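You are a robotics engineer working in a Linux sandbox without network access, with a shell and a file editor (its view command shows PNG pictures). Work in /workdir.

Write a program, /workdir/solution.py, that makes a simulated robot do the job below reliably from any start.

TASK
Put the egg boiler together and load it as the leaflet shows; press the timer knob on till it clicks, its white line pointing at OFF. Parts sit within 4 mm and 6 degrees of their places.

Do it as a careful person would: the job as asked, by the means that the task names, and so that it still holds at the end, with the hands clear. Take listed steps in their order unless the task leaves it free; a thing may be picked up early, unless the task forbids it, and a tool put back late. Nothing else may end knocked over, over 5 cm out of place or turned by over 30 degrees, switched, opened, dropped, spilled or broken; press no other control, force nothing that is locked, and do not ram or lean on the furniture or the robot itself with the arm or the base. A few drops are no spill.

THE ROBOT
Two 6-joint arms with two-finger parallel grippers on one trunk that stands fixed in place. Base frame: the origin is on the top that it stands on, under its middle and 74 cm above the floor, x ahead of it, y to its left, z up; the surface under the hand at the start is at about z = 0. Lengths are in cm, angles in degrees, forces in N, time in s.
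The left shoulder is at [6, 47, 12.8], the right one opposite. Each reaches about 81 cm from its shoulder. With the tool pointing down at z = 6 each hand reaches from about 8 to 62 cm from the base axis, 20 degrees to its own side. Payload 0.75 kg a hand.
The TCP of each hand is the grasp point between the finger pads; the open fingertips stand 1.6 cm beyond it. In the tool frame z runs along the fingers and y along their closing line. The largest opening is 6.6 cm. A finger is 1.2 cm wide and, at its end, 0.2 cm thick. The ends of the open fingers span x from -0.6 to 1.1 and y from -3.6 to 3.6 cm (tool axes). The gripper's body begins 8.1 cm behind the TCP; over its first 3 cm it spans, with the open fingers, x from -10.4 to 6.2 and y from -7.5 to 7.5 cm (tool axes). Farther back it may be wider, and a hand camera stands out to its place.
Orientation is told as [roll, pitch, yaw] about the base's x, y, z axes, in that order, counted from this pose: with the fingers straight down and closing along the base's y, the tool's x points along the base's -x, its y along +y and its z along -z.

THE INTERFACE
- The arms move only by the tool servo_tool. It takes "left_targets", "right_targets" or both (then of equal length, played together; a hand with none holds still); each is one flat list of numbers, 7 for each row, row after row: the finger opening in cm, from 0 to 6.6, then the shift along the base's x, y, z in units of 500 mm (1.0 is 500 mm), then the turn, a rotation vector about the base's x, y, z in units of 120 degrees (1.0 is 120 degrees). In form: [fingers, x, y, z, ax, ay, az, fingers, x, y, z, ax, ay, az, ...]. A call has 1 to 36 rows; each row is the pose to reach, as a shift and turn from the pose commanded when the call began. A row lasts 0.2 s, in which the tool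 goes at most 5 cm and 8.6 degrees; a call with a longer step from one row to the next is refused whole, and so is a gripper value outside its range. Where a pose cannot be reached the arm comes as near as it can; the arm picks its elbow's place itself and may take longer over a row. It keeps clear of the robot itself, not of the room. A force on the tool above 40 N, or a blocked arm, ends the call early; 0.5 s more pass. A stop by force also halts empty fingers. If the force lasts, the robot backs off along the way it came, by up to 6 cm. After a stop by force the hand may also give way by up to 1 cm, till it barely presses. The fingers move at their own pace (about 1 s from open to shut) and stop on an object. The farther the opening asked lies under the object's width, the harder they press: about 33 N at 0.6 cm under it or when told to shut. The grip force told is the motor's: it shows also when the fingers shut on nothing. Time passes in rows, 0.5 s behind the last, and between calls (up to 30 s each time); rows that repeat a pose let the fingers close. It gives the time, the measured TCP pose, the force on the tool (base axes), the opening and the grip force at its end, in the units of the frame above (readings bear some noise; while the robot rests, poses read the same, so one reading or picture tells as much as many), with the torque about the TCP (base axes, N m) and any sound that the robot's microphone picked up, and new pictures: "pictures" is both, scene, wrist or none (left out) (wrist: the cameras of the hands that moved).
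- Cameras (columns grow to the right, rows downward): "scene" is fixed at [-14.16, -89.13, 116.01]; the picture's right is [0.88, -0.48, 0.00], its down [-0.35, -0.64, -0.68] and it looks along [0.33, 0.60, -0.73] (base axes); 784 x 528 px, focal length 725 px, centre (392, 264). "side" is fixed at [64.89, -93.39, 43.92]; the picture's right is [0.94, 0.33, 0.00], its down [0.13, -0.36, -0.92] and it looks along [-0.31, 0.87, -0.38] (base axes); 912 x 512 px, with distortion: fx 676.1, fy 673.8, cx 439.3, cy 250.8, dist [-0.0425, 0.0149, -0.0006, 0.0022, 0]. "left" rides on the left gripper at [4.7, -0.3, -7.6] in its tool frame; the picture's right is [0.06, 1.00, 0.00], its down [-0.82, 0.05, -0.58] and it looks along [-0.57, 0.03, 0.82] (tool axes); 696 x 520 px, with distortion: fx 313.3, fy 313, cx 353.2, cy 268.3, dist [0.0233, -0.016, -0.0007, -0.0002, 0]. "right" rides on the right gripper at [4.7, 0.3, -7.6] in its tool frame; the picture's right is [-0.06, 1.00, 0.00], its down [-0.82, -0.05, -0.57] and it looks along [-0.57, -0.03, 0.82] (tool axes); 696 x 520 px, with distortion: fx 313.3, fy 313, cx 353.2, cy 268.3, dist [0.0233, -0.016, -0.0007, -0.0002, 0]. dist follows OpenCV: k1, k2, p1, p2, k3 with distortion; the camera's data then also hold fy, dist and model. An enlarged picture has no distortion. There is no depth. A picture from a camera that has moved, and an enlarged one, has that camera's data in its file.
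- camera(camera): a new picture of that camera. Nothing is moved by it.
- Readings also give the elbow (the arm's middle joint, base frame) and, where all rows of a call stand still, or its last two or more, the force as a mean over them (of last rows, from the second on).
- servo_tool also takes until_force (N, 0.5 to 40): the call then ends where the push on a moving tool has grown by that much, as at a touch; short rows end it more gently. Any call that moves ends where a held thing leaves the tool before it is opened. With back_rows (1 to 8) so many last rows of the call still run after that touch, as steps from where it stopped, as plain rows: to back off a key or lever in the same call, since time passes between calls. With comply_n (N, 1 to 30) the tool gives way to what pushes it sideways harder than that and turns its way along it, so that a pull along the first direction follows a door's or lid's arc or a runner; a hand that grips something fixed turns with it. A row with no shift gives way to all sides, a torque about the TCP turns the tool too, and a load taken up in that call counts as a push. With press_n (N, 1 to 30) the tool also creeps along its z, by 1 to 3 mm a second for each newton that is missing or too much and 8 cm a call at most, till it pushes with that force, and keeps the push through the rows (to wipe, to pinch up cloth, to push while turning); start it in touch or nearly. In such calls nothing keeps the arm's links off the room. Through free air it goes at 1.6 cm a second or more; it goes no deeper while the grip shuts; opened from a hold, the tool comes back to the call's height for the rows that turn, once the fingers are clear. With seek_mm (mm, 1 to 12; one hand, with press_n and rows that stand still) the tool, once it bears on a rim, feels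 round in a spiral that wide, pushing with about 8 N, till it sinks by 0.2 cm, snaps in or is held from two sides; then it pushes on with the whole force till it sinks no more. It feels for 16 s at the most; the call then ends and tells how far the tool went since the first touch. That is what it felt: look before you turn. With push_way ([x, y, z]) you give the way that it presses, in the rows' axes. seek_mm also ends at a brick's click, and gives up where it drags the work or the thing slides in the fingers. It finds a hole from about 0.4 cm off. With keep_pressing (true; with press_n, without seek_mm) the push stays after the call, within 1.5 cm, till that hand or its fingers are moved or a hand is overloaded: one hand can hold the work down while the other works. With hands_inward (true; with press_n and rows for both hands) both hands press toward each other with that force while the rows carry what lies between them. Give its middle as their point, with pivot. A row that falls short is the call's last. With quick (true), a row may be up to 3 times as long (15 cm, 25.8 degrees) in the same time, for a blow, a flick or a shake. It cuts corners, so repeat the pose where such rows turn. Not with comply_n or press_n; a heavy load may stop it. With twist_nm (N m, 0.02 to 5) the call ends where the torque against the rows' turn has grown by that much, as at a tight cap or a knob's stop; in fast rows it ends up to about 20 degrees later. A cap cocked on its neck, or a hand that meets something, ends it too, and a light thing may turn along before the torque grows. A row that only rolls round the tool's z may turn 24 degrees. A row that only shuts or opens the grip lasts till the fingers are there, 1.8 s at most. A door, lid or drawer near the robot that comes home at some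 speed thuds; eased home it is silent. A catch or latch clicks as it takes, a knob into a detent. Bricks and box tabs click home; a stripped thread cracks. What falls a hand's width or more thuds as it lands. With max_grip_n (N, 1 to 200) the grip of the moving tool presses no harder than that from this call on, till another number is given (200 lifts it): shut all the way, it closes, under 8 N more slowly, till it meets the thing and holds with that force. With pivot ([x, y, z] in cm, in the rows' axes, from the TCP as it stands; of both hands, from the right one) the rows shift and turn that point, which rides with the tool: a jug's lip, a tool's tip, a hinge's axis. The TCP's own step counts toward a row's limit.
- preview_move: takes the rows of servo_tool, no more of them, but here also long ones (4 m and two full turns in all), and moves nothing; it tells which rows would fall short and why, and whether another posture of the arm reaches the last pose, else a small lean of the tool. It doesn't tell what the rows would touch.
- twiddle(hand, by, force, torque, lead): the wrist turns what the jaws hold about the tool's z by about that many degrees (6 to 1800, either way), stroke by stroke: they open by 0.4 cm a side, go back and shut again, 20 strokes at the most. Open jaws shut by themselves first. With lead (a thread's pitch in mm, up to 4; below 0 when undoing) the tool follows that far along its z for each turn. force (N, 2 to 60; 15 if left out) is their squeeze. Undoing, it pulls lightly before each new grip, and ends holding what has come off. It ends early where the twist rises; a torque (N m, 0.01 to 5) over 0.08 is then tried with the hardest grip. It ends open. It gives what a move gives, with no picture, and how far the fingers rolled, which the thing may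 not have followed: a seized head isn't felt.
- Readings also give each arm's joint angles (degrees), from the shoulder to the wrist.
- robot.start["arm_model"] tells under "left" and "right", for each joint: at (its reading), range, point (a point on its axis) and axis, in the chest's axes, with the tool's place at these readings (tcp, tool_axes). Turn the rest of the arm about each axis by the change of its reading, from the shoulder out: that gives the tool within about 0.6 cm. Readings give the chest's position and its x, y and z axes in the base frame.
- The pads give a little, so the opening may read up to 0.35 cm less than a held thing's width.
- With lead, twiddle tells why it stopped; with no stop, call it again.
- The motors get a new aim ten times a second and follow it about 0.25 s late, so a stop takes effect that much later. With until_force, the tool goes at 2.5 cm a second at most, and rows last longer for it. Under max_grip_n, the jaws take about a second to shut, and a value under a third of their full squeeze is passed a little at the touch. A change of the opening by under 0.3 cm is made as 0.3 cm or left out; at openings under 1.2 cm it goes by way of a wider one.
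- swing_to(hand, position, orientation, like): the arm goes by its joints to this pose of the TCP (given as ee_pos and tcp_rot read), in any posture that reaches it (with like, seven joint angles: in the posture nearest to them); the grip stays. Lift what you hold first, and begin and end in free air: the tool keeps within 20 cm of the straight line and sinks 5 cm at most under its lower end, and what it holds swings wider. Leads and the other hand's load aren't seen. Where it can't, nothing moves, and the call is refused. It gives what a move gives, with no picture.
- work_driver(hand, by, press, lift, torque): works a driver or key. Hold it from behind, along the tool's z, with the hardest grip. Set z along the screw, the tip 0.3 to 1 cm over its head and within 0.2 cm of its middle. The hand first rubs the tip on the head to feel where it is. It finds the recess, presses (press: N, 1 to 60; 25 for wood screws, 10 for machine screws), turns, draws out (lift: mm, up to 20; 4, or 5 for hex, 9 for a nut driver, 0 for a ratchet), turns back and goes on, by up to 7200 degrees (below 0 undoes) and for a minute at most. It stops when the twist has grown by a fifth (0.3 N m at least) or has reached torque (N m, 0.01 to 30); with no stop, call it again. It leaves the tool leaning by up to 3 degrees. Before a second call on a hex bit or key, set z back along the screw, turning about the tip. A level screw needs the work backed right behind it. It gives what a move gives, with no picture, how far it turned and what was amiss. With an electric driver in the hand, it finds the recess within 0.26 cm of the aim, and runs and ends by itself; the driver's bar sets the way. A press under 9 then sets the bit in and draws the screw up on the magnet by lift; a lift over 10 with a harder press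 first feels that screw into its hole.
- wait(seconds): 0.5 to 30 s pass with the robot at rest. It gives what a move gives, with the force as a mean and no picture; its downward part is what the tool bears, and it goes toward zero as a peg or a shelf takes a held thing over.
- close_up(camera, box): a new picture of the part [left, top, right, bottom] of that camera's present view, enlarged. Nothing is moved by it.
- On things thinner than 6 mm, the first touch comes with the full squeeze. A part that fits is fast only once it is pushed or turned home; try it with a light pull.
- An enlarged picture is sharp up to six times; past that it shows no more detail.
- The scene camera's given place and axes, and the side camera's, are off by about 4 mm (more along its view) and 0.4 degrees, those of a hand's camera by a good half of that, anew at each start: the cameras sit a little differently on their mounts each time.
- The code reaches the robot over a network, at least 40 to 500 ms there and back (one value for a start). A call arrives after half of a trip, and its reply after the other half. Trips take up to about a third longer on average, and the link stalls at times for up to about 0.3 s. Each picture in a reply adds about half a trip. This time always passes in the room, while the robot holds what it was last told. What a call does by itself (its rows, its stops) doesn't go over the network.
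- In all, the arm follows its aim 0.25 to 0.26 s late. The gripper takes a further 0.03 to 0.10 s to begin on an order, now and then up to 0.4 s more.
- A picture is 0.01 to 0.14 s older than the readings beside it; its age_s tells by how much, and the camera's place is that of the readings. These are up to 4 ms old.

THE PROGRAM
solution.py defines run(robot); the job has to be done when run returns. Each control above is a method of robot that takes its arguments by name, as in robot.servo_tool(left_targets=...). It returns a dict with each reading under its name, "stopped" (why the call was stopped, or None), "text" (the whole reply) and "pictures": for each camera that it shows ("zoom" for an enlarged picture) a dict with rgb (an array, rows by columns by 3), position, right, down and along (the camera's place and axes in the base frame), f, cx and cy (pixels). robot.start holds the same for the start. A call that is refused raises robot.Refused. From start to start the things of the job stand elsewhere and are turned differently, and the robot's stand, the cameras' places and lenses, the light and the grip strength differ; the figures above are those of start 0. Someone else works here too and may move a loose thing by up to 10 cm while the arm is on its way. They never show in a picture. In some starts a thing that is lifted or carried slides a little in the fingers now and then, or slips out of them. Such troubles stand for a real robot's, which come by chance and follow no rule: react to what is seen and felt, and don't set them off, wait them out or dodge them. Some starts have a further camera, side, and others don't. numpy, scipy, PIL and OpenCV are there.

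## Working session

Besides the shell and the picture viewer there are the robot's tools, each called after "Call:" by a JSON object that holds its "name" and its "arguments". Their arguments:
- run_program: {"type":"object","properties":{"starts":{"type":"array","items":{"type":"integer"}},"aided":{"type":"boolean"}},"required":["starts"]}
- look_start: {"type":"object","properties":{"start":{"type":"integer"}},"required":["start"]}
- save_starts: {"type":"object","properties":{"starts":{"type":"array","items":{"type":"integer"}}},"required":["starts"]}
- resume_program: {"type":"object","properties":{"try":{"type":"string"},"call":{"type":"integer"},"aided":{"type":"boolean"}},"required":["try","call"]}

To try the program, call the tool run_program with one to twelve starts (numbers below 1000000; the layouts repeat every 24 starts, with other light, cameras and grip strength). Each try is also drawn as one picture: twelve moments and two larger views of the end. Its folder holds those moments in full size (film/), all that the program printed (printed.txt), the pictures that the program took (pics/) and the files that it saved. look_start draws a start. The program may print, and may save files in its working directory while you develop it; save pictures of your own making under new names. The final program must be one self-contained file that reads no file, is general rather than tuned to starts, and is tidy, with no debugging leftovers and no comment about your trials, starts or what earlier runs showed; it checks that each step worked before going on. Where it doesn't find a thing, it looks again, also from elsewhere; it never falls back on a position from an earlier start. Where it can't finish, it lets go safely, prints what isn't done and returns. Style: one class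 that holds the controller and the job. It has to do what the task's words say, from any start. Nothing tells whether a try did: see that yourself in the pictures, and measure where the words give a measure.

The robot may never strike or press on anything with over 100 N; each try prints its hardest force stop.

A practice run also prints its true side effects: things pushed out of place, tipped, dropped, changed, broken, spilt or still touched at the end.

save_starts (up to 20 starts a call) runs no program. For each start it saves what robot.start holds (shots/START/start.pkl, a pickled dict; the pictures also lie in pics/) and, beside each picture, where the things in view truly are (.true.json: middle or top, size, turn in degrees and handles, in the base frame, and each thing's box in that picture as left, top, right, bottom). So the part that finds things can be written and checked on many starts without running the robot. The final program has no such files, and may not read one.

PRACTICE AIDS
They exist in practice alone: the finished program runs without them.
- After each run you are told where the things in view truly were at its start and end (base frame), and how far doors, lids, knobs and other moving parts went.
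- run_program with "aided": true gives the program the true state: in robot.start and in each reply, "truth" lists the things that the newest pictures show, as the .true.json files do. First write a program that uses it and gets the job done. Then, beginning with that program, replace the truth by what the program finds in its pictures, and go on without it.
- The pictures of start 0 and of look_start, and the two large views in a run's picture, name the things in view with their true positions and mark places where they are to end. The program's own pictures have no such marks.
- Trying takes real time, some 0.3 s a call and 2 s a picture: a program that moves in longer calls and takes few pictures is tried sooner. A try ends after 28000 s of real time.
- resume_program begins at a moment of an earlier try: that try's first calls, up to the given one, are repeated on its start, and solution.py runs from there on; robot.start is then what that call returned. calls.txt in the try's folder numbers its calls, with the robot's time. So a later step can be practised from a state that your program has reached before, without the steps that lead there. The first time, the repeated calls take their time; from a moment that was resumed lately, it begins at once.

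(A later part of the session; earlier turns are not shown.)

```bash
cd /workdir && sed -n 880,1310p core.py
```

```text
    def travel(self, hand, T, pace=4):
        """Go to a pose by the joints; an arm that falls short on the way sets out again from there."""
        for _ in range(3):
            if self.drive(hand, self.way(hand, T), pace, 2):
                break

    def glide(self, hand, T, tolerance=.12, tries=5, pace=1.2):
        """Go a short way straight to a pose, and correct what is left until the tool is within the tolerance."""
        if self.miss(hand, T) > 7:
            raise Setback(f"the {hand} hand is not where it should be")
        for _ in range(tries):
            if self.miss(hand, T) > tolerance:
                self.drive(hand, self.straight(hand, self.pose(hand), T), pace)

    def miss(self, hand, T):
        """How far the fingers, or the middle of what they hold, are from where they would be at T."""
        load = self.held(hand)
        point = self.local[load][:, 3] if load else np.array([0, 0, 1, 1])
        return norm(((self.pose(hand) - T) @ point)[:3] * (1, 1, .6))

    def fingers(self, hand, opening, force=200):
        self.opening[hand] = opening
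        self.follow(hand, [self.joints[hand]], rest=2, max_grip_n=force)
        return self.reading[hand + "_gripper_width"]

    def park(self, hand):
        side = np.sign(self.shoulder[hand][1])
        T = rigid(self.shoulder[hand] + (20, -4 * side, 15)) @ about(2, -.2 * side) @ about(1, np.pi)
        if self.miss(hand, T) > 3:
            self.travel(hand, T)

    # ------------------------------------------------------------ planning

    def places(self, name):
        """The free places for the part. The one that it is at comes first, then the farthest from the
        arm, which would be hard to fill later."""
        support, places = SEATS[kind_of(name)]
        at = {n: self.pose(n)[:3, 3] for n in self.known() if kind_of(n) == kind_of(name)}
        side = np.sign(sum(point[1] for n, point in at.items() if n not in self.done))
        shoulder = self.shoulder["left" if side > 0 else "right"]
        return sorted((p for p in moved(self.pose(support), np.array(places, float))
                       if all(norm(p - point) > 2 for n, point in at.items() if n != name)),
                      key=lambda p: (norm(p - at.get(name, 0)) > 2, -norm(p - shoulder)))

    def seats(self, name, place):
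        """The poses in which the part may end at that place."""
        turns = SHAPES[kind_of(name)]["turns"] or 36
        poses = self.pose("base") @ about(2, np.arange(turns) * 2 * np.pi / turns)
        poses[:, :3, 3] = place
        return poses

    def stops(self, name):
        """Poses in which the part can be set down to be gripped anew: an egg leaning in a hole of its
        rack, the knob turned round where it stands or before the base, where both hands reach it."""
        T, turns = self.pose(name), about(2, np.arange(0, 360, 20) * DEG)
        if kind_of(name) == "egg":
            leans = DEG * np.array([25, 45, 65, 90])
            leans = leans[(leans < max(lean_of(T) - 15 * DEG, 26 * DEG)) | (lean_of(T) > 75 * DEG)]
            tilted = along(0, -.5 * np.sin(1.75 * leans)) @ about(1, -leans) @ about(2, -np.arctan2(T[2, 1], T[2, 0]))
            return (rigid(self.places(name))[:, None, None] @ turns[:, None] @ tilted).reshape(-1, 4, 4)
        spots = [T[:3, 3]]
        if name == "knob":
            front = self.pose("base")[:3, 3] + [(-18, 0, 0), (-18, 4, 0), (-18, -4, 0)]
            spots += list(front[self.clearance(front + (0, 0, 1.5), [name]) > 2.5])
        return (rigid(spots)[:, None] @ turns).reshape(-1, 4, 4)

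    def grasps(self, name, T):
        """Tool poses in the frame of a part that rests at T, and how much each is disliked. The fingers close
        on the level; so they may take a lying egg askew or by its ends."""
        grip = GRIPS[kind_of(name)]
        frame = along(2, grip.z)
        if kind_of(name) == "egg":
            frame = inv(T) @ rigid((T @ frame)[:3, 3]) @ about(2, np.arctan2(T[1, 2], T[0, 2]))
        leans = np.linspace(-1, 1, 25)
        swing, lean, side = (a.ravel() for a in np.meshgrid(
            np.arange(0, 360, 10) * DEG, leans * (1 + np.abs(leans)) / 2 * grip.lean * DEG, np.unique([grip.r, -grip.r])))
        poses = frame @ about(2, swing) @ along(1, side) @ about(1, np.pi - lean) @ rigid((-.35, 0, grip.reach - 1.6))
        skew = np.abs(poses[:, 2, 1])
        dislike = 12 * np.minimum(skew, .55) ** 2
        for tried in self.tried:
            apart = norm(turn_of(T @ poses @ inv(tried))) / .4 + norm((T @ poses - tried)[:, :3, 3]) / 4
            dislike += 3 * np.exp(-apart ** 2)
        keep = (skew < .55) | (skew > .93)
        return poses[keep], dislike[keep]

    def awkwardness(self, hand, poses, above, behind):
        """The cost of gripping or letting go at these poses, and of the ways there from above and behind."""
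        ways = sum(self.strain(hand, way, True) for way in (along(2, above) @ poses, poses @ along(2, -behind)))
        return self.strain(hand, poses) + .3 * ways + lean_of(poses @ about(1, np.pi)) ** 2 / 2 + 15 * poses[..., 2, 1] ** 2

    def crowding(self, hand, name, T, opening):
        """The cost of a tool pose's nearness to other things, and to the zone round the arm's foot that the
        robot keeps out of."""
        key = hand, opening, (T * 50).round().astype(int).tobytes()
        if key not in self.gaps:
            points = moved(self.chain(hand, self.solve(hand, T))[-1], gripper_cloud(6.6)) - self.shoulder[hand] * (1, 1, 0)
            gap = (norm(np.maximum(np.abs(points) - (3.2, 2.4, 3.9), 0)).min() - 8.3) / 1.3
            if gap > -.1:
                gap = min(gap, self.room(T, GRIPS[kind_of(name)].width, [name]))
            if gap > -.1:
                gap = min(gap, self.room(T @ along(2, [0, -2, -5]), opening, [name]).min())
            self.gaps[key] = 4 * max(1 - gap, 0) ** 2 + 15 * max(.1 - gap, 0) if gap > -.1 else np.inf
        return self.gaps[key]

    def plans(self, name, T, goals, hands=HANDS, limit=20):
        """Yields (cost, hand, index of the goal, grasp) that take the part from T to a goal, the best first.
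        Without T the part is in the hand already."""
        grip, ready = GRIPS[kind_of(name)], []
        grasps, dislike = (inv(self.local[name])[None], 0) if T is None else self.grasps(name, T)
        places = goals[:, None] @ grasps
        cost = np.array([dislike + self.awkwardness(hand, places, grip.above, 4)
                         + (0 if T is None else self.awkwardness(hand, T @ grasps, 3, 6)) for hand in hands])
        for h, goal, grasp in zip(*np.unravel_index(np.argsort(cost, axis=None)[:(cost < limit).sum()], cost.shape)):
            total = cost[h, goal, grasp]
            while ready and ready[0][0] <= total:
                *best, index = heapq.heappop(ready)
                yield *best, grasps[index]
            if T is not None:
                total += self.crowding(hands[h], name, T @ grasps[grasp], grip.come)
            if total < limit:
                total += self.crowding(hands[h], name, places[goal, grasp], grip.go)
            if total < limit:
                heapq.heappush(ready, (total, hands[h], goal, grasp))
        yield from ((*best, grasps[index]) for *best, index in sorted(ready))

    def deepened(self, name, hand, grasp, goal):
        """The grasp pushed on as far as there is room, so that it still holds if the part slides a little."""
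        grip = GRIPS[kind_of(name)]
        depths = np.linspace(0, grip.deeper, 7)
        grasps = grasp @ along(2, depths)
        costs = [max(self.crowding(hand, name, self.pose(name) @ deeper, grip.come),
                     self.crowding(hand, name, goal @ deeper, grip.go)) for deeper in grasps]
        return grasps[np.argmin(costs - 6 * depths)]

    def route(self, name):
        """The next move for the part: (hand, grasp, stop), with no stop where it goes straight to its seat."""
        seats, stops, self.gaps, weighed = self.seats(name, self.places(name)[0]), self.stops(name), {}, {}
        (least, hand, k, grasp), stop = next(self.plans(name, self.pose(name), seats), (np.inf, None, 0, None)), None
        for cost, first_hand, j, first_grasp in self.plans(name, self.pose(name), stops) if least > 4 else ():
            if cost + 3 > least or np.isfinite(list(weighed.values())).sum() > 7:
                break
            if j not in weighed:
                onward = self.seats(name, stops[j, :3, 3]) if kind_of(name) == "egg" else seats
                weighed[j] = next(self.plans(name, stops[j], onward, limit=14), (np.inf,))[0]
                if cost + weighed[j] + 2 < least:
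                    least, hand, grasp, stop = cost + weighed[j] + 2, first_hand, first_grasp, stops[j]
        if not hand:
            raise Setback(f"no grasp brings the {name} to its place")
        return hand, self.deepened(name, hand, grasp, seats[k] if stop is None else stop), stop

    # ------------------------------------------------------------ the job

    def scan(self, camera):
        """Track the loose parts in a whole picture, and search it for those that are missing."""
        view = self.picture(camera)
        for name in sorted(PARTS, key=lambda n: (n not in self.local, "rack" not in n)):
            if name not in self.local:
                if name != "dish" or "base" in self.local:  # the base's bare floor looks like the dish
                    self.discover(view, name)
            elif name in self.known() and not self.parent[name] and self.shown(view, name) > .9:
                before = self.snapshot()
                seen = self.look(camera, name) if kind_of(name) == "egg" else self.track(view, name)
                if seen is False and not self.discover(view, name):
                    self.restore(before)

    def survey(self):
        """Look the table over with both hands, which also calibrates them; each time from other sides."""
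        turn, self.surveys = (0, 30, -30)[self.surveys % 3], self.surveys + 1
        for hand in HANDS:
            self.park(hand)
        for hand in HANDS:
            side = np.sign(self.shoulder[hand][1])
            for x, y, slant, swing in ((37, 0, 25, 15), (27, 22, 5, 0), (23, 38, 0, 45), (46, 36, 15, -45),
                                       (44, 16, 25, 0), (50, 2, 35, -45)):
                self.travel(hand, self.viewpoint(hand, np.array([x, y * side, 0]), 38, (slant + abs(turn) / 2) * DEG,
                                                 (swing + turn) * side * DEG))
                if y == 0 and not turn:
                    self.find_fingers(hand)
                self.scan(hand)
            self.park(hand)

    def locate(self, name):
        """Find a part anew: from above its last place and from two sides, then all over the table."""
        if name in self.known():
            near = self.middle(name)
            hand = min(HANDS, key=lambda h: norm(self.pose(h)[:3, 3] - near) + norm(self.shoulder[h] - near))
            near[2] = min(near[2], 6 * (norm(near[:2] - self.middle("base")[:2]) < 12))
            self.forget(name)
            for slant, swing in ((10, 0), (30, 45), (30, -45)):
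                self.travel(hand, self.viewpoint(hand, near, 38, slant * DEG, swing * DEG))
                if self.discover(self.picture(hand), name):
                    return
        self.survey()
        if name not in self.local:
            raise Setback(f"the {name} is nowhere to be seen")

    def watch(self, like, *names):
        """Track parts like this one, and what they are to rest on, with both hands' cameras. Gives
        those that one of them shows."""
        support, seen = SEATS[kind_of(like)][0], set()
        names = list(dict.fromkeys(("base", support, *names)))
        self.unsettle(support, .01 if support == "base" else .06)
        for hand in HANDS:
            view = self.picture(hand, self.hull(*names))
            seen |= {name for name in names if view and self.track(view, name)}
        return seen

    def look_out(self, hand, target, span, slant):
        T = self.viewpoint(hand, target + (0, 0, 2), span, slant * DEG)
        if self.miss(hand, T) > 4:
            self.travel(hand, T)

    def stand_by(self, hand, name, goal):
        """Have the other hand watch the boiler, or keep out of the way if this one's goal is on its side."""
        support, places = SEATS[kind_of(name)]
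        middle = moved(self.pose(support), np.array(places, float)).mean(0)
        if (goal[1, 3] - middle[1]) * np.sign(self.shoulder[hand][1]) > -7:
            self.look_out(other_of(hand), middle, 36, 55)
        else:
            self.park(other_of(hand))

    def approach(self, name):
        """Bring a hand before the part, planning anew until a close look bears the plan out."""
        for _ in range(5):
            hand, grasp, stop = self.route(name)
            self.hand, planned = hand, self.pose(name)
            self.tried.append(planned @ grasp)
            self.stand_by(hand, name, planned)
            self.travel(hand, planned @ grasp @ along(2, -6))
            self.unsettle(name, .1)
            if not self.look(hand, name):
                self.locate(name)
            elif norm(turn_of(inv(planned) @ self.pose(name))) < 8 * DEG and norm((planned - self.pose(name))[:3, 3]) < 1.5:
                return hand, grasp, stop
            else:
                self.tried.pop()
        raise Setback(f"the {name} is not seen from close by")

    def gripping(self, hand, name):
        over = self.reading[hand + "_gripper_width"] - GRIPS[kind_of(name)].width
        return -.6 < over < (1.7 if kind_of(name) == "egg" else .6)

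    def pick(self, name, hand, grasp):
        """Take the part up with this grasp and learn how it lies in the fingers."""
        grip = GRIPS[kind_of(name)]
        self.opening[hand] = grip.come
        self.begun.add(name)
        self.glide(hand, self.pose(name) @ grasp @ along(2, -2.5), .25)
        self.unsettle(name, .05)
        if not self.look(hand, name):
            raise Setback(f"the {name} is not where it was")
        self.glide(hand, self.pose(name) @ grasp)
        if self.miss(hand, self.pose(name) @ grasp) > .5:
            raise Setback(f"the hand does not get to the {name}")
        self.fingers(hand, 0, grip.force)
        if not self.gripping(hand, name):
            raise Setback(f"the fingers missed the {name}")
        T = self.source = self.pose(name)
        T = self.pose(hand) @ along(1, -(inv(self.pose(hand)) @ T @ grasp)[1, 3]) @ inv(self.pose(hand)) @ T
        self.put(name, T, hand, (1.5 if name == "knob" else 3) * DEG, .15, grasp[:3, 3])
        self.votes.pop(name, None)
        if not self.fast(name):
            self.glide(hand, along(2, 3) @ self.pose(hand), 1)
        self.look(hand, name)

    def place(self, name, hand, stop):
        """Carry the held part to its seat, or to a stop on the way there, and let go of it."""
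        grip, support = GRIPS[kind_of(name)], SEATS[kind_of(name)][0]
        goals, self.gaps = self.seats(name, self.places(name)[0]) if stop is None else stop[None], {}
        plan = next(self.plans(name, None, goals, [hand]), None)
        if not plan:
            raise Setback(f"the {name} cannot be brought to its place")
        seat, pressed = inv(self.pose(support)) @ goals[plan[2]], name == "knob" and stop is None

        def aim(height, aside=(0, 0)):
            return rigid((*aside, height)) @ self.pose(support) @ seat @ inv(self.local[name])

        def check():
            """Tells how far the part's highest corner is over its place."""
            self.unsettle(name, .05)
            seen = self.watch(name, name)
            if name not in seen or not self.gripping(hand, name):
                raise Setback(f"the {name} is not seen in the fingers")
            if not seen & {"base", support}:
                raise Setback("the boiler is not where it was")
            return (self.hull(name) - moved(self.pose(support) @ seat, SHAPES[kind_of(name)]["hull"]))[:, 2].max()

        def lower(aside):
            self.glide(hand, aim(grip.enters + 1), .3, 1, .6)
            check()
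            self.glide(hand, aim(grip.enters, aside), .1, 5, .6)
            self.glide(hand, aim(.1, aside), 0, 1, .6)
            if pressed:
                self.press(hand, 6)
            return check() < (.45 if pressed else .55)

        if not self.fast(name):
            self.travel(hand, aim(grip.above), 3)
            self.stand_by(hand, name, goals[plan[2]])
            check()
            if not any(lower(aside) for aside in PROBES):
                raise Setback(f"the {name} does not go in")
        if pressed:
            for force in (20, 30, 30):
                if not self.clicked:
                    self.press(hand, force)
            check()
        self.glide(hand, aim(0), .07 if kind_of(name) in ("egg", "knob") else .12, 4, .6)
        self.put(name, self.pose(support) @ seat, support, 2 * DEG, (.2, .2, .1))
        if kind_of(name) == "egg":
            self.put(name, self.pose(name), support, (.1, .1, .01), .06 if stop is None else .3, (0, 0, -.65))
            self.votes[name] = 6. * (AXES @ self.pose(name)[:3, 2] < .9)
        self.let_go(hand, max(grip.go, self.reading[hand + "_gripper_width"] + .5))

    def press(self, hand, force):
        """Push down with this force, and ease off again."""
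        for push in (force, 1):
            self.follow(hand, [self.joints[hand]] * 12, press_n=push, push_way=[0, 0, -1])

    def fast(self, name):
        """Whether this is the knob and has clicked on, so that it may be turned but not lifted."""
        return name == "knob" and self.clicked

    def let_go(self, hand, opening):
        self.fingers(hand, min(opening, 6.6))
        self.glide(hand, self.pose(hand) @ along(2, -4), 1, 2)
        self.opening[hand] = 6.6

    def put_back(self, hand):
        """After a setback, set down what is still held where it came from, and draw the hand back."""
        name = self.held(hand)
        if name and self.gripping(hand, name) and not self.fast(name):
            self.glide(hand, along(2, 2) @ self.pose(hand), 1, 1)
            self.stand_by(hand, name, self.source)
            self.travel(hand, along(2, 3) @ self.source @ inv(self.local[name]), 3)
            self.glide(hand, along(2, .2) @ self.source @ inv(self.local[name]), .2, 2, .6)
        if name:
            self.put_loose(name, self.pose(name))
        if self.opening[hand] < 6.6:
            self.let_go(hand, GRIPS[kind_of(name)].come if name else self.reading[hand + "_gripper_width"] + 2)

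    def move(self, name):
        """Bring the part to its place, or a step nearer to it, and see where it has come to rest."""
        hand, grasp, stop = self.approach(name)
        self.pick(name, hand, grasp)
        self.place(name, hand, stop)
        self.review(name, hand)

    def review(self, name, hand):
        """Look at the boiler and the parts of this kind on it, from further sides if one doesn't show."""
        names = [n for n in self.known() if kind_of(n) == kind_of(name) and self.parent[n]]
        for other in names:
            if other != name:
                self.loosen(other, (.03, .03, 0), .01, (0, 0, -.65))
        unseen, target = ["base", *names], np.mean([self.pose(n)[:3, 3] for n in names or ["base"]], 0)
        for span, slant in ((28, 30), (34, 55), (32, 5)):
            if unseen:
                self.look_out(hand, target, span, slant)
                seen = self.watch(name, *names)
                unseen = [n for n in unseen if n not in seen]
        for other in unseen:
            self.locate(other)

    def recover(self, name):
        """After a setback, free the hand and see where the part and the boiler are."""
        self.put_back(self.hand)
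        if "base" not in self.local:
            self.locate("base")
        self.locate(name)
        self.review(name, self.hand)

    def misfit(self, name):
        """How far the part is from its place, where 1 is the 4 mm or 6 degrees that are allowed."""
        if name not in self.known() or self.parent[name] in (None, *HANDS) or name == "knob" and not self.clicked:
            return np.inf
        T, seats = self.pose(name), self.seats(name, self.places(name)[0])
        turn = norm(turn_of(inv(T) @ seats)).min() if SHAPES[kind_of(name)]["turns"] else lean_of(inv(seats[0]) @ T)
        middle = moved(seats[0], SHAPES[kind_of(name)]["middle"][None])[0]
        return max(norm(self.middle(name) - middle) / .4, turn / (6 * DEG))

    def install(self, kind):
        """Seat all the parts of one kind. The margin asked for shrinks with each further try. Eggs that
        lie come first, while there is room to raise them."""
        names = [name for name in PARTS if kind_of(name) == kind]
        tries, troubled, self.tried, surveys = dict.fromkeys(names, 0), None, [], self.surveys
        while True:
            self.done -= set(names)
            self.done |= {n for n in names if self.misfit(n) < min(.4 + .15 * tries[n], .9)}
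            left = [n for n in names if n not in self.done]
            if not troubled and not left:
                return
            name = troubled or max(left, key=lambda n: 99 if n not in self.known() else
                                   50 * (lean_of(self.pose(n)) > .3) - norm(self.middle(n) - self.middle("base")))
            tries[name] += 1
            if tries[name] > 10 or name not in self.known() and self.surveys > surveys + 2:
                self.done.discard(name)
                raise Setback(f"the {name} could not be seated")
            try:
                if troubled or name not in self.known():
                    self.recover(name)
                else:
                    self.move(name)
                troubled = None
            except (Setback, self.robot.Refused) as setback:
                print(f"Trying again: {setback}.")
                troubled = name

    def assemble(self):
        for kind in SEATS:
            if not any(kind_of(name) == kind for name in self.done):
                self.install(kind)

    def run(self):
        for step in (self.survey, self.assemble, lambda: self.put_back(self.hand), *(partial(self.park, h) for h in HANDS)):
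            try:
                step()
            except (Setback, self.robot.Refused) as setback:
                print(f"Stopping: {setback}.")
        left = [name for name in PARTS[1:] if name not in self.done]
        print("Not in place: " + ", ".join(left) + "." if left else "The egg boiler is put together and loaded.")


def run(robot):
    EggBoilerJob(robot).run()
```

```bash
cd /workdir && cat dev.py && cat summ.py
```

```text
import sys, os, pickle, time, traceback
sys.path.insert(0,'/workdir')
from core import *
import core
np.set_printoptions(suppress=True,precision=2,linewidth=170)
NAMES={'egg boiler base':'base','water dish':'dish','red egg rack':'egg rack','white cup rack':'cup rack','poaching cup':'cup','timer knob':'knob','steam ring':'ring','boiler lid':'lid','white egg':'egg'}
def truth_mid(t):
    return np.array(t['centre'],float)
class Rec:
    """records replies (pictures by index) so that a run can be replayed offline"""
    def __init__(s,robot): s._r=robot; s.start=robot.start; s.Refused=robot.Refused; s.calls=[]; s.nz=0; s.truth=robot.start.get('truth'); s.t={}; s.alltruth={}
    def __getattr__(s,k):
        f=getattr(s._r,k)
        def g(**kw):
            t=time.time(); r=f(**kw); s.t[k]=s.t.get(k,0)+time.time()-t
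            d={a:b for a,b in r.items() if a!='pictures'}; d['pictures']={a:{x:y for x,y in p.items() if x!='rgb'} for a,p in r.get('pictures',{}).items()}
            if 'zoom' in d['pictures']: d['nz']=s.nz; s.nz+=1
            if r.get('truth'): s.truth=r['truth']; s.alltruth.update({(t['name'],tuple(np.round(t['centre']))):t for t in s.truth})
            s.calls.append((k,kw,d)); return r
        return g
class Dev(EggBoilerJob):
    depth=0; fits=None; keep=True
    def __init__(s,robot):
        s.fits=[]; super().__init__(robot)
    def log(s,*a): print('[%d z%d]'%(len(s.robot.calls)+getattr(s.robot,'base',0),s.robot.nz-1),*a)
    def state(s): return dict(more=dict(begun=set(s.begun),done=set(s.done)),snap=s.snapshot(),joints=dict(s.joints),reading={k:v for k,v in s.reading.items() if k not in('pictures','text','arm_model')})
    def err(s,name):
        if not s.robot.truth or name not in s.local or name in HANDS: return ''
        m=s.middle(name); c=[t for t in s.robot.truth if NAMES.get(t['name'])==kind_of(name)]
        if not c: return 'no truth'
        t=min(c,key=lambda t:norm(truth_mid(t)-m)); T=s.pose(name); tilt=np.degrees(np.arccos(np.clip(T[2,2],-1,1)))
        if name=='cup rack': m=moved(T,np.array([[0,0,2.3]]))[0]
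        if name=='knob': m=moved(T,np.array([[0,0,.9]]))[0]
        if name=='base': m=moved(T,np.array([[2.5,0,3.9]]))[0]
        if kind_of(name)=='cup': m=moved(T,np.array([[0,0,1.4]]))[0]
        o='err %s tilt %.1f/%s'%(m-truth_mid(t),tilt,t['tilt']); n=SHAPES[kind_of(name)]['turns']
        if n: p=360/n; o+=' yaw %.1f'%((np.degrees(np.arctan2(T[1,0],T[0,0]))-(t['yaw']-90)+p/2)%p-p/2)
        return o
    def picture(s,*a,**k):
        v=super().picture(*a,**k)
        if v: v['nz']=s.robot.nz-1
        return v
    def fit(s,view,name,*a,**k):
        r=super().fit(view,name,*a,**k); s.sup=r; s.sups=getattr(s,"sups",[])+[None if r is None else round(float(r),2)]
        return r
    def rec(s,op,view,name,pre,res,**k):
        if s.keep:
            pre['snap']=pre['snap'][:3]+({k:v.astype(np.float32) for k,v in pre['snap'][3].items()},pre['snap'][4])
            s.fits.append(dict(op=op,view={a:b for a,b in view.items() if a not in('image',)},name=name,pre=pre,post=s.snapshot()[:3],res=res,sups=s.sups,truth=s.robot.truth,**k))
    def track(s,view,name):
        pre=s.state(); s.sups=[]; r=super().track(view,name)
        if r is not None: s.log('track',view['frame'][:5]+str(view['nz']),name,r,s.sups,s.err(name)); s.rec('track',view,name,pre,r)
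        return r
    def find(s,view,name,*a,**k):
        pre=s.state(); s.sups=[]; r=super().find(view,name,*a,**k)
        if r or s.sups and max(x or 0 for x in s.sups)>.3: s.log('find',view['frame'][:5]+str(view['nz']),name,r,s.sups,s.err(name))
        s.rec('find',view,name,pre,r,args=a)
        return r
    def find_fingers(s,hand):
        T=s.local[hand+' camera']; r=super().find_fingers(hand); D=s.local[hand+' camera']
        s.log('fingers',hand,r,round(s.sup,2),D[:3,3]-T[:3,3],np.degrees(turn_of(D@inv(T)))); return r
    def rel(s,name,ref='base'):
        D=inv(s.pose(ref))@s.pose(name); return '%s in %s %s turn %s'%(name,ref,D[:3,3],np.degrees(turn_of(D)) if SHAPES[kind_of(name)]['turns'] else D[:2,2]*57.3)
    def follow(s,hand,path,*a,**k):
        r=super().follow(hand,path,*a,**k); extra=[l for l in s.reading['text'].split('\n') if l and not l.startswith(('left_','right_','chest','clock','truth','left j','right j'))]
        if not r or extra: s.log('FOLLOW',r,extra)
        return r
    def glide(s,hand,T,*a,**k):
        s.misses=[]; r=super().glide(hand,T,*a,**k); D=T@inv(s.pose(hand))
        s.log('glide',a,np.array([m for m,p in zip(s.misses,[None]+s.misses) if m!=p]),'left',(T-s.pose(hand))[:3,3],np.degrees(turn_of(D)),'F',s.reading[hand+'_force']); return r
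    def miss(s,hand,T):
        r=super().miss(hand,T); s.misses=getattr(s,'misses',[])+[r]; return r
    def travel(s,hand,T,*a,**k):
        t=s.reading['clock']; t0=time.process_time(); r=super().travel(hand,T,*a,**k); s.log('travel',hand,T[:3,3],'q',np.degrees(s.joints[hand]).round(),'miss',(T-s.pose(hand))[:3,3],'%.1fs cpu %.1f'%(s.reading['clock']-t,time.process_time()-t0)); return r
    def fingers(s,hand,*a,**k):
        r=super().fingers(hand,*a,**k); s.log('fingers',a,r,s.reading[hand+'_finger_force']); return r
    def route(s,name):
        r=super().route(name); A=s.pose(name)@r[1]; s.grasp=r[1]; s.log('ROUTE',name,r[0],'z',A[:3,2],'y',A[:3,1],'stop' if r[2] is not None else '',s.middle(name)); return r
    def look(s,camera,*names,**k):
        r=super().look(camera,*names,**k); n=names[-1]
        if n in s.local and s.parent[n] in HANDS:
            D=s.local[n]@s.grasp; s.log('  in hand: shift',D[:3,3],'turn',np.degrees(turn_of(D)),'|',s.rel(n))
        elif n in s.local and s.parent[n]: s.log('  placed:',s.rel(n))
        return r
    def survey(s):
        super().survey()
        for n in PARTS:
            if n not in s.local: s.log('MISSING',n)
    def watch(s,like,*names):
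        r=super().watch(like,*names)
        for n in names:
            if s.parent[n] in HANDS:
                D=s.local[n]@s.grasp; s.log('  in hand: shift',D[:3,3],'turn',np.degrees(turn_of(D)),'|',s.rel(n),s.true(n))
            else: s.log('  placed:',s.rel(n),'misfit %.2f'%s.misfit(n),s.true(n))
        return r
    def true(s,n):
        t=s.robot.truth
        if not t: return ''
        s.base_t=next((x for x in t if x['name']=='egg boiler base'),getattr(s,'base_t',None)); c=[x for x in t if NAMES.get(x['name'])==kind_of(n)]
        if not c or not s.base_t: return ''
        x=min(c,key=lambda x:norm(truth_mid(x)-s.middle(n))); B=rigid(s.base_t['centre'])@about(2,(s.base_t['yaw']-90)*DEG)@rigid((-2.5,0,-3.9))
        return 'TRUE %s tilt %s yaw %s'%(moved(inv(B),truth_mid(x)[None])[0],x['tilt'],(x['yaw']-s.base_t['yaw']+180)%360-180)
    def locate(s,name): s.log('LOCATE',name); return super().locate(name)
    def move(s,name): s.log('MOVE',name); return super().move(name)
    def install(s,name):
        d={k:v for k,v in s.__dict__.items() if k not in('robot','fits')}; d['reading']={k:v for k,v in s.reading.items() if k!='pictures'}
        n=len(s.robot.calls)+s.robot.base
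        if CK: pickle.dump(d,open('ck_%d.pkl'%n,'wb'))
        s.log('INSTALL',name,'call',n,'clock',s.reading['clock']); r=super().install(name)
        for m in s.known():
            if kind_of(m)==name: s.log('DONE',s.rel(m),'misfit %.2f'%s.misfit(m),s.true(m))
CK=True
def go(robot,cls=Dev,main=None,resume=None):
    rec=Rec(robot); t=time.time(); rec.base=0
    if resume:
        import glob
        d='/workdir/runs/'+resume[0]; job=cls.__new__(cls); job.__dict__.update(pickle.load(open(d+'/ck_%d.pkl'%resume[1],'rb'))); job.robot=rec; job.fits=[]; rec.base=resume[1]
        rec.start=pickle.load(open(d+'/rec.pkl','rb'))['start']; job.note(robot.start) if 'left_ee_pos' in robot.start else 0
        main=main or cls.run; job.survey=lambda:job.__dict__.pop("survey")
    else: job=cls(rec)
    try: (main or cls.run)(job)
    except Exception: traceback.print_exc(file=sys.stdout)
    print('offsets',{h:np.degrees(job.offset[h]) for h in HANDS})
    st=rec.start
    pickle.dump(dict(start=st,calls=rec.calls,fits=job.fits,end=job.state()),open('rec.pkl','wb'))
    print('real %.0f s'%(time.time()-t),{k:round(v) for k,v in rec.t.items()})
    print(' '*2000)
# summ.py RUN : per kind supports, last error of each part
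import numpy as np,sys,glob,re,collections
for d in sorted(glob.glob('runs/%03d_*'%int(sys.argv[1]))):
    L=open(d+'/printed.txt').read().split('\n'); print('==',d)
    last={}; sup=collections.defaultdict(list)
    for l in L:
        m=re.match(r'\[(\d+) z(\d+)\] (track|find) \w+ ?(\d*) +(.*?) (True|False) (\[.*?\])(.*)',l)
        if m:
            v=[x for x in eval(m[7]) if x is not None]
            sup[m[5]].append(('f' if m[3]=='find' else '')+('' if m[6]=='True' else '!')+'%d'%(100*(v[-1] if m[3]=='track' and m[6]=='True' else max(v)))+('@z'+m[4] if m[6]=='False' else ''))
            if m[6]=='True': last[m[5]]=m[8]
        elif 'MISSING' in l or 'Error' in l: print(l)
    for n in sorted(sup): print(' %-8s'%n,last.get(n,'').replace(' err ',''),'|',' '.join(sup[n]))
```

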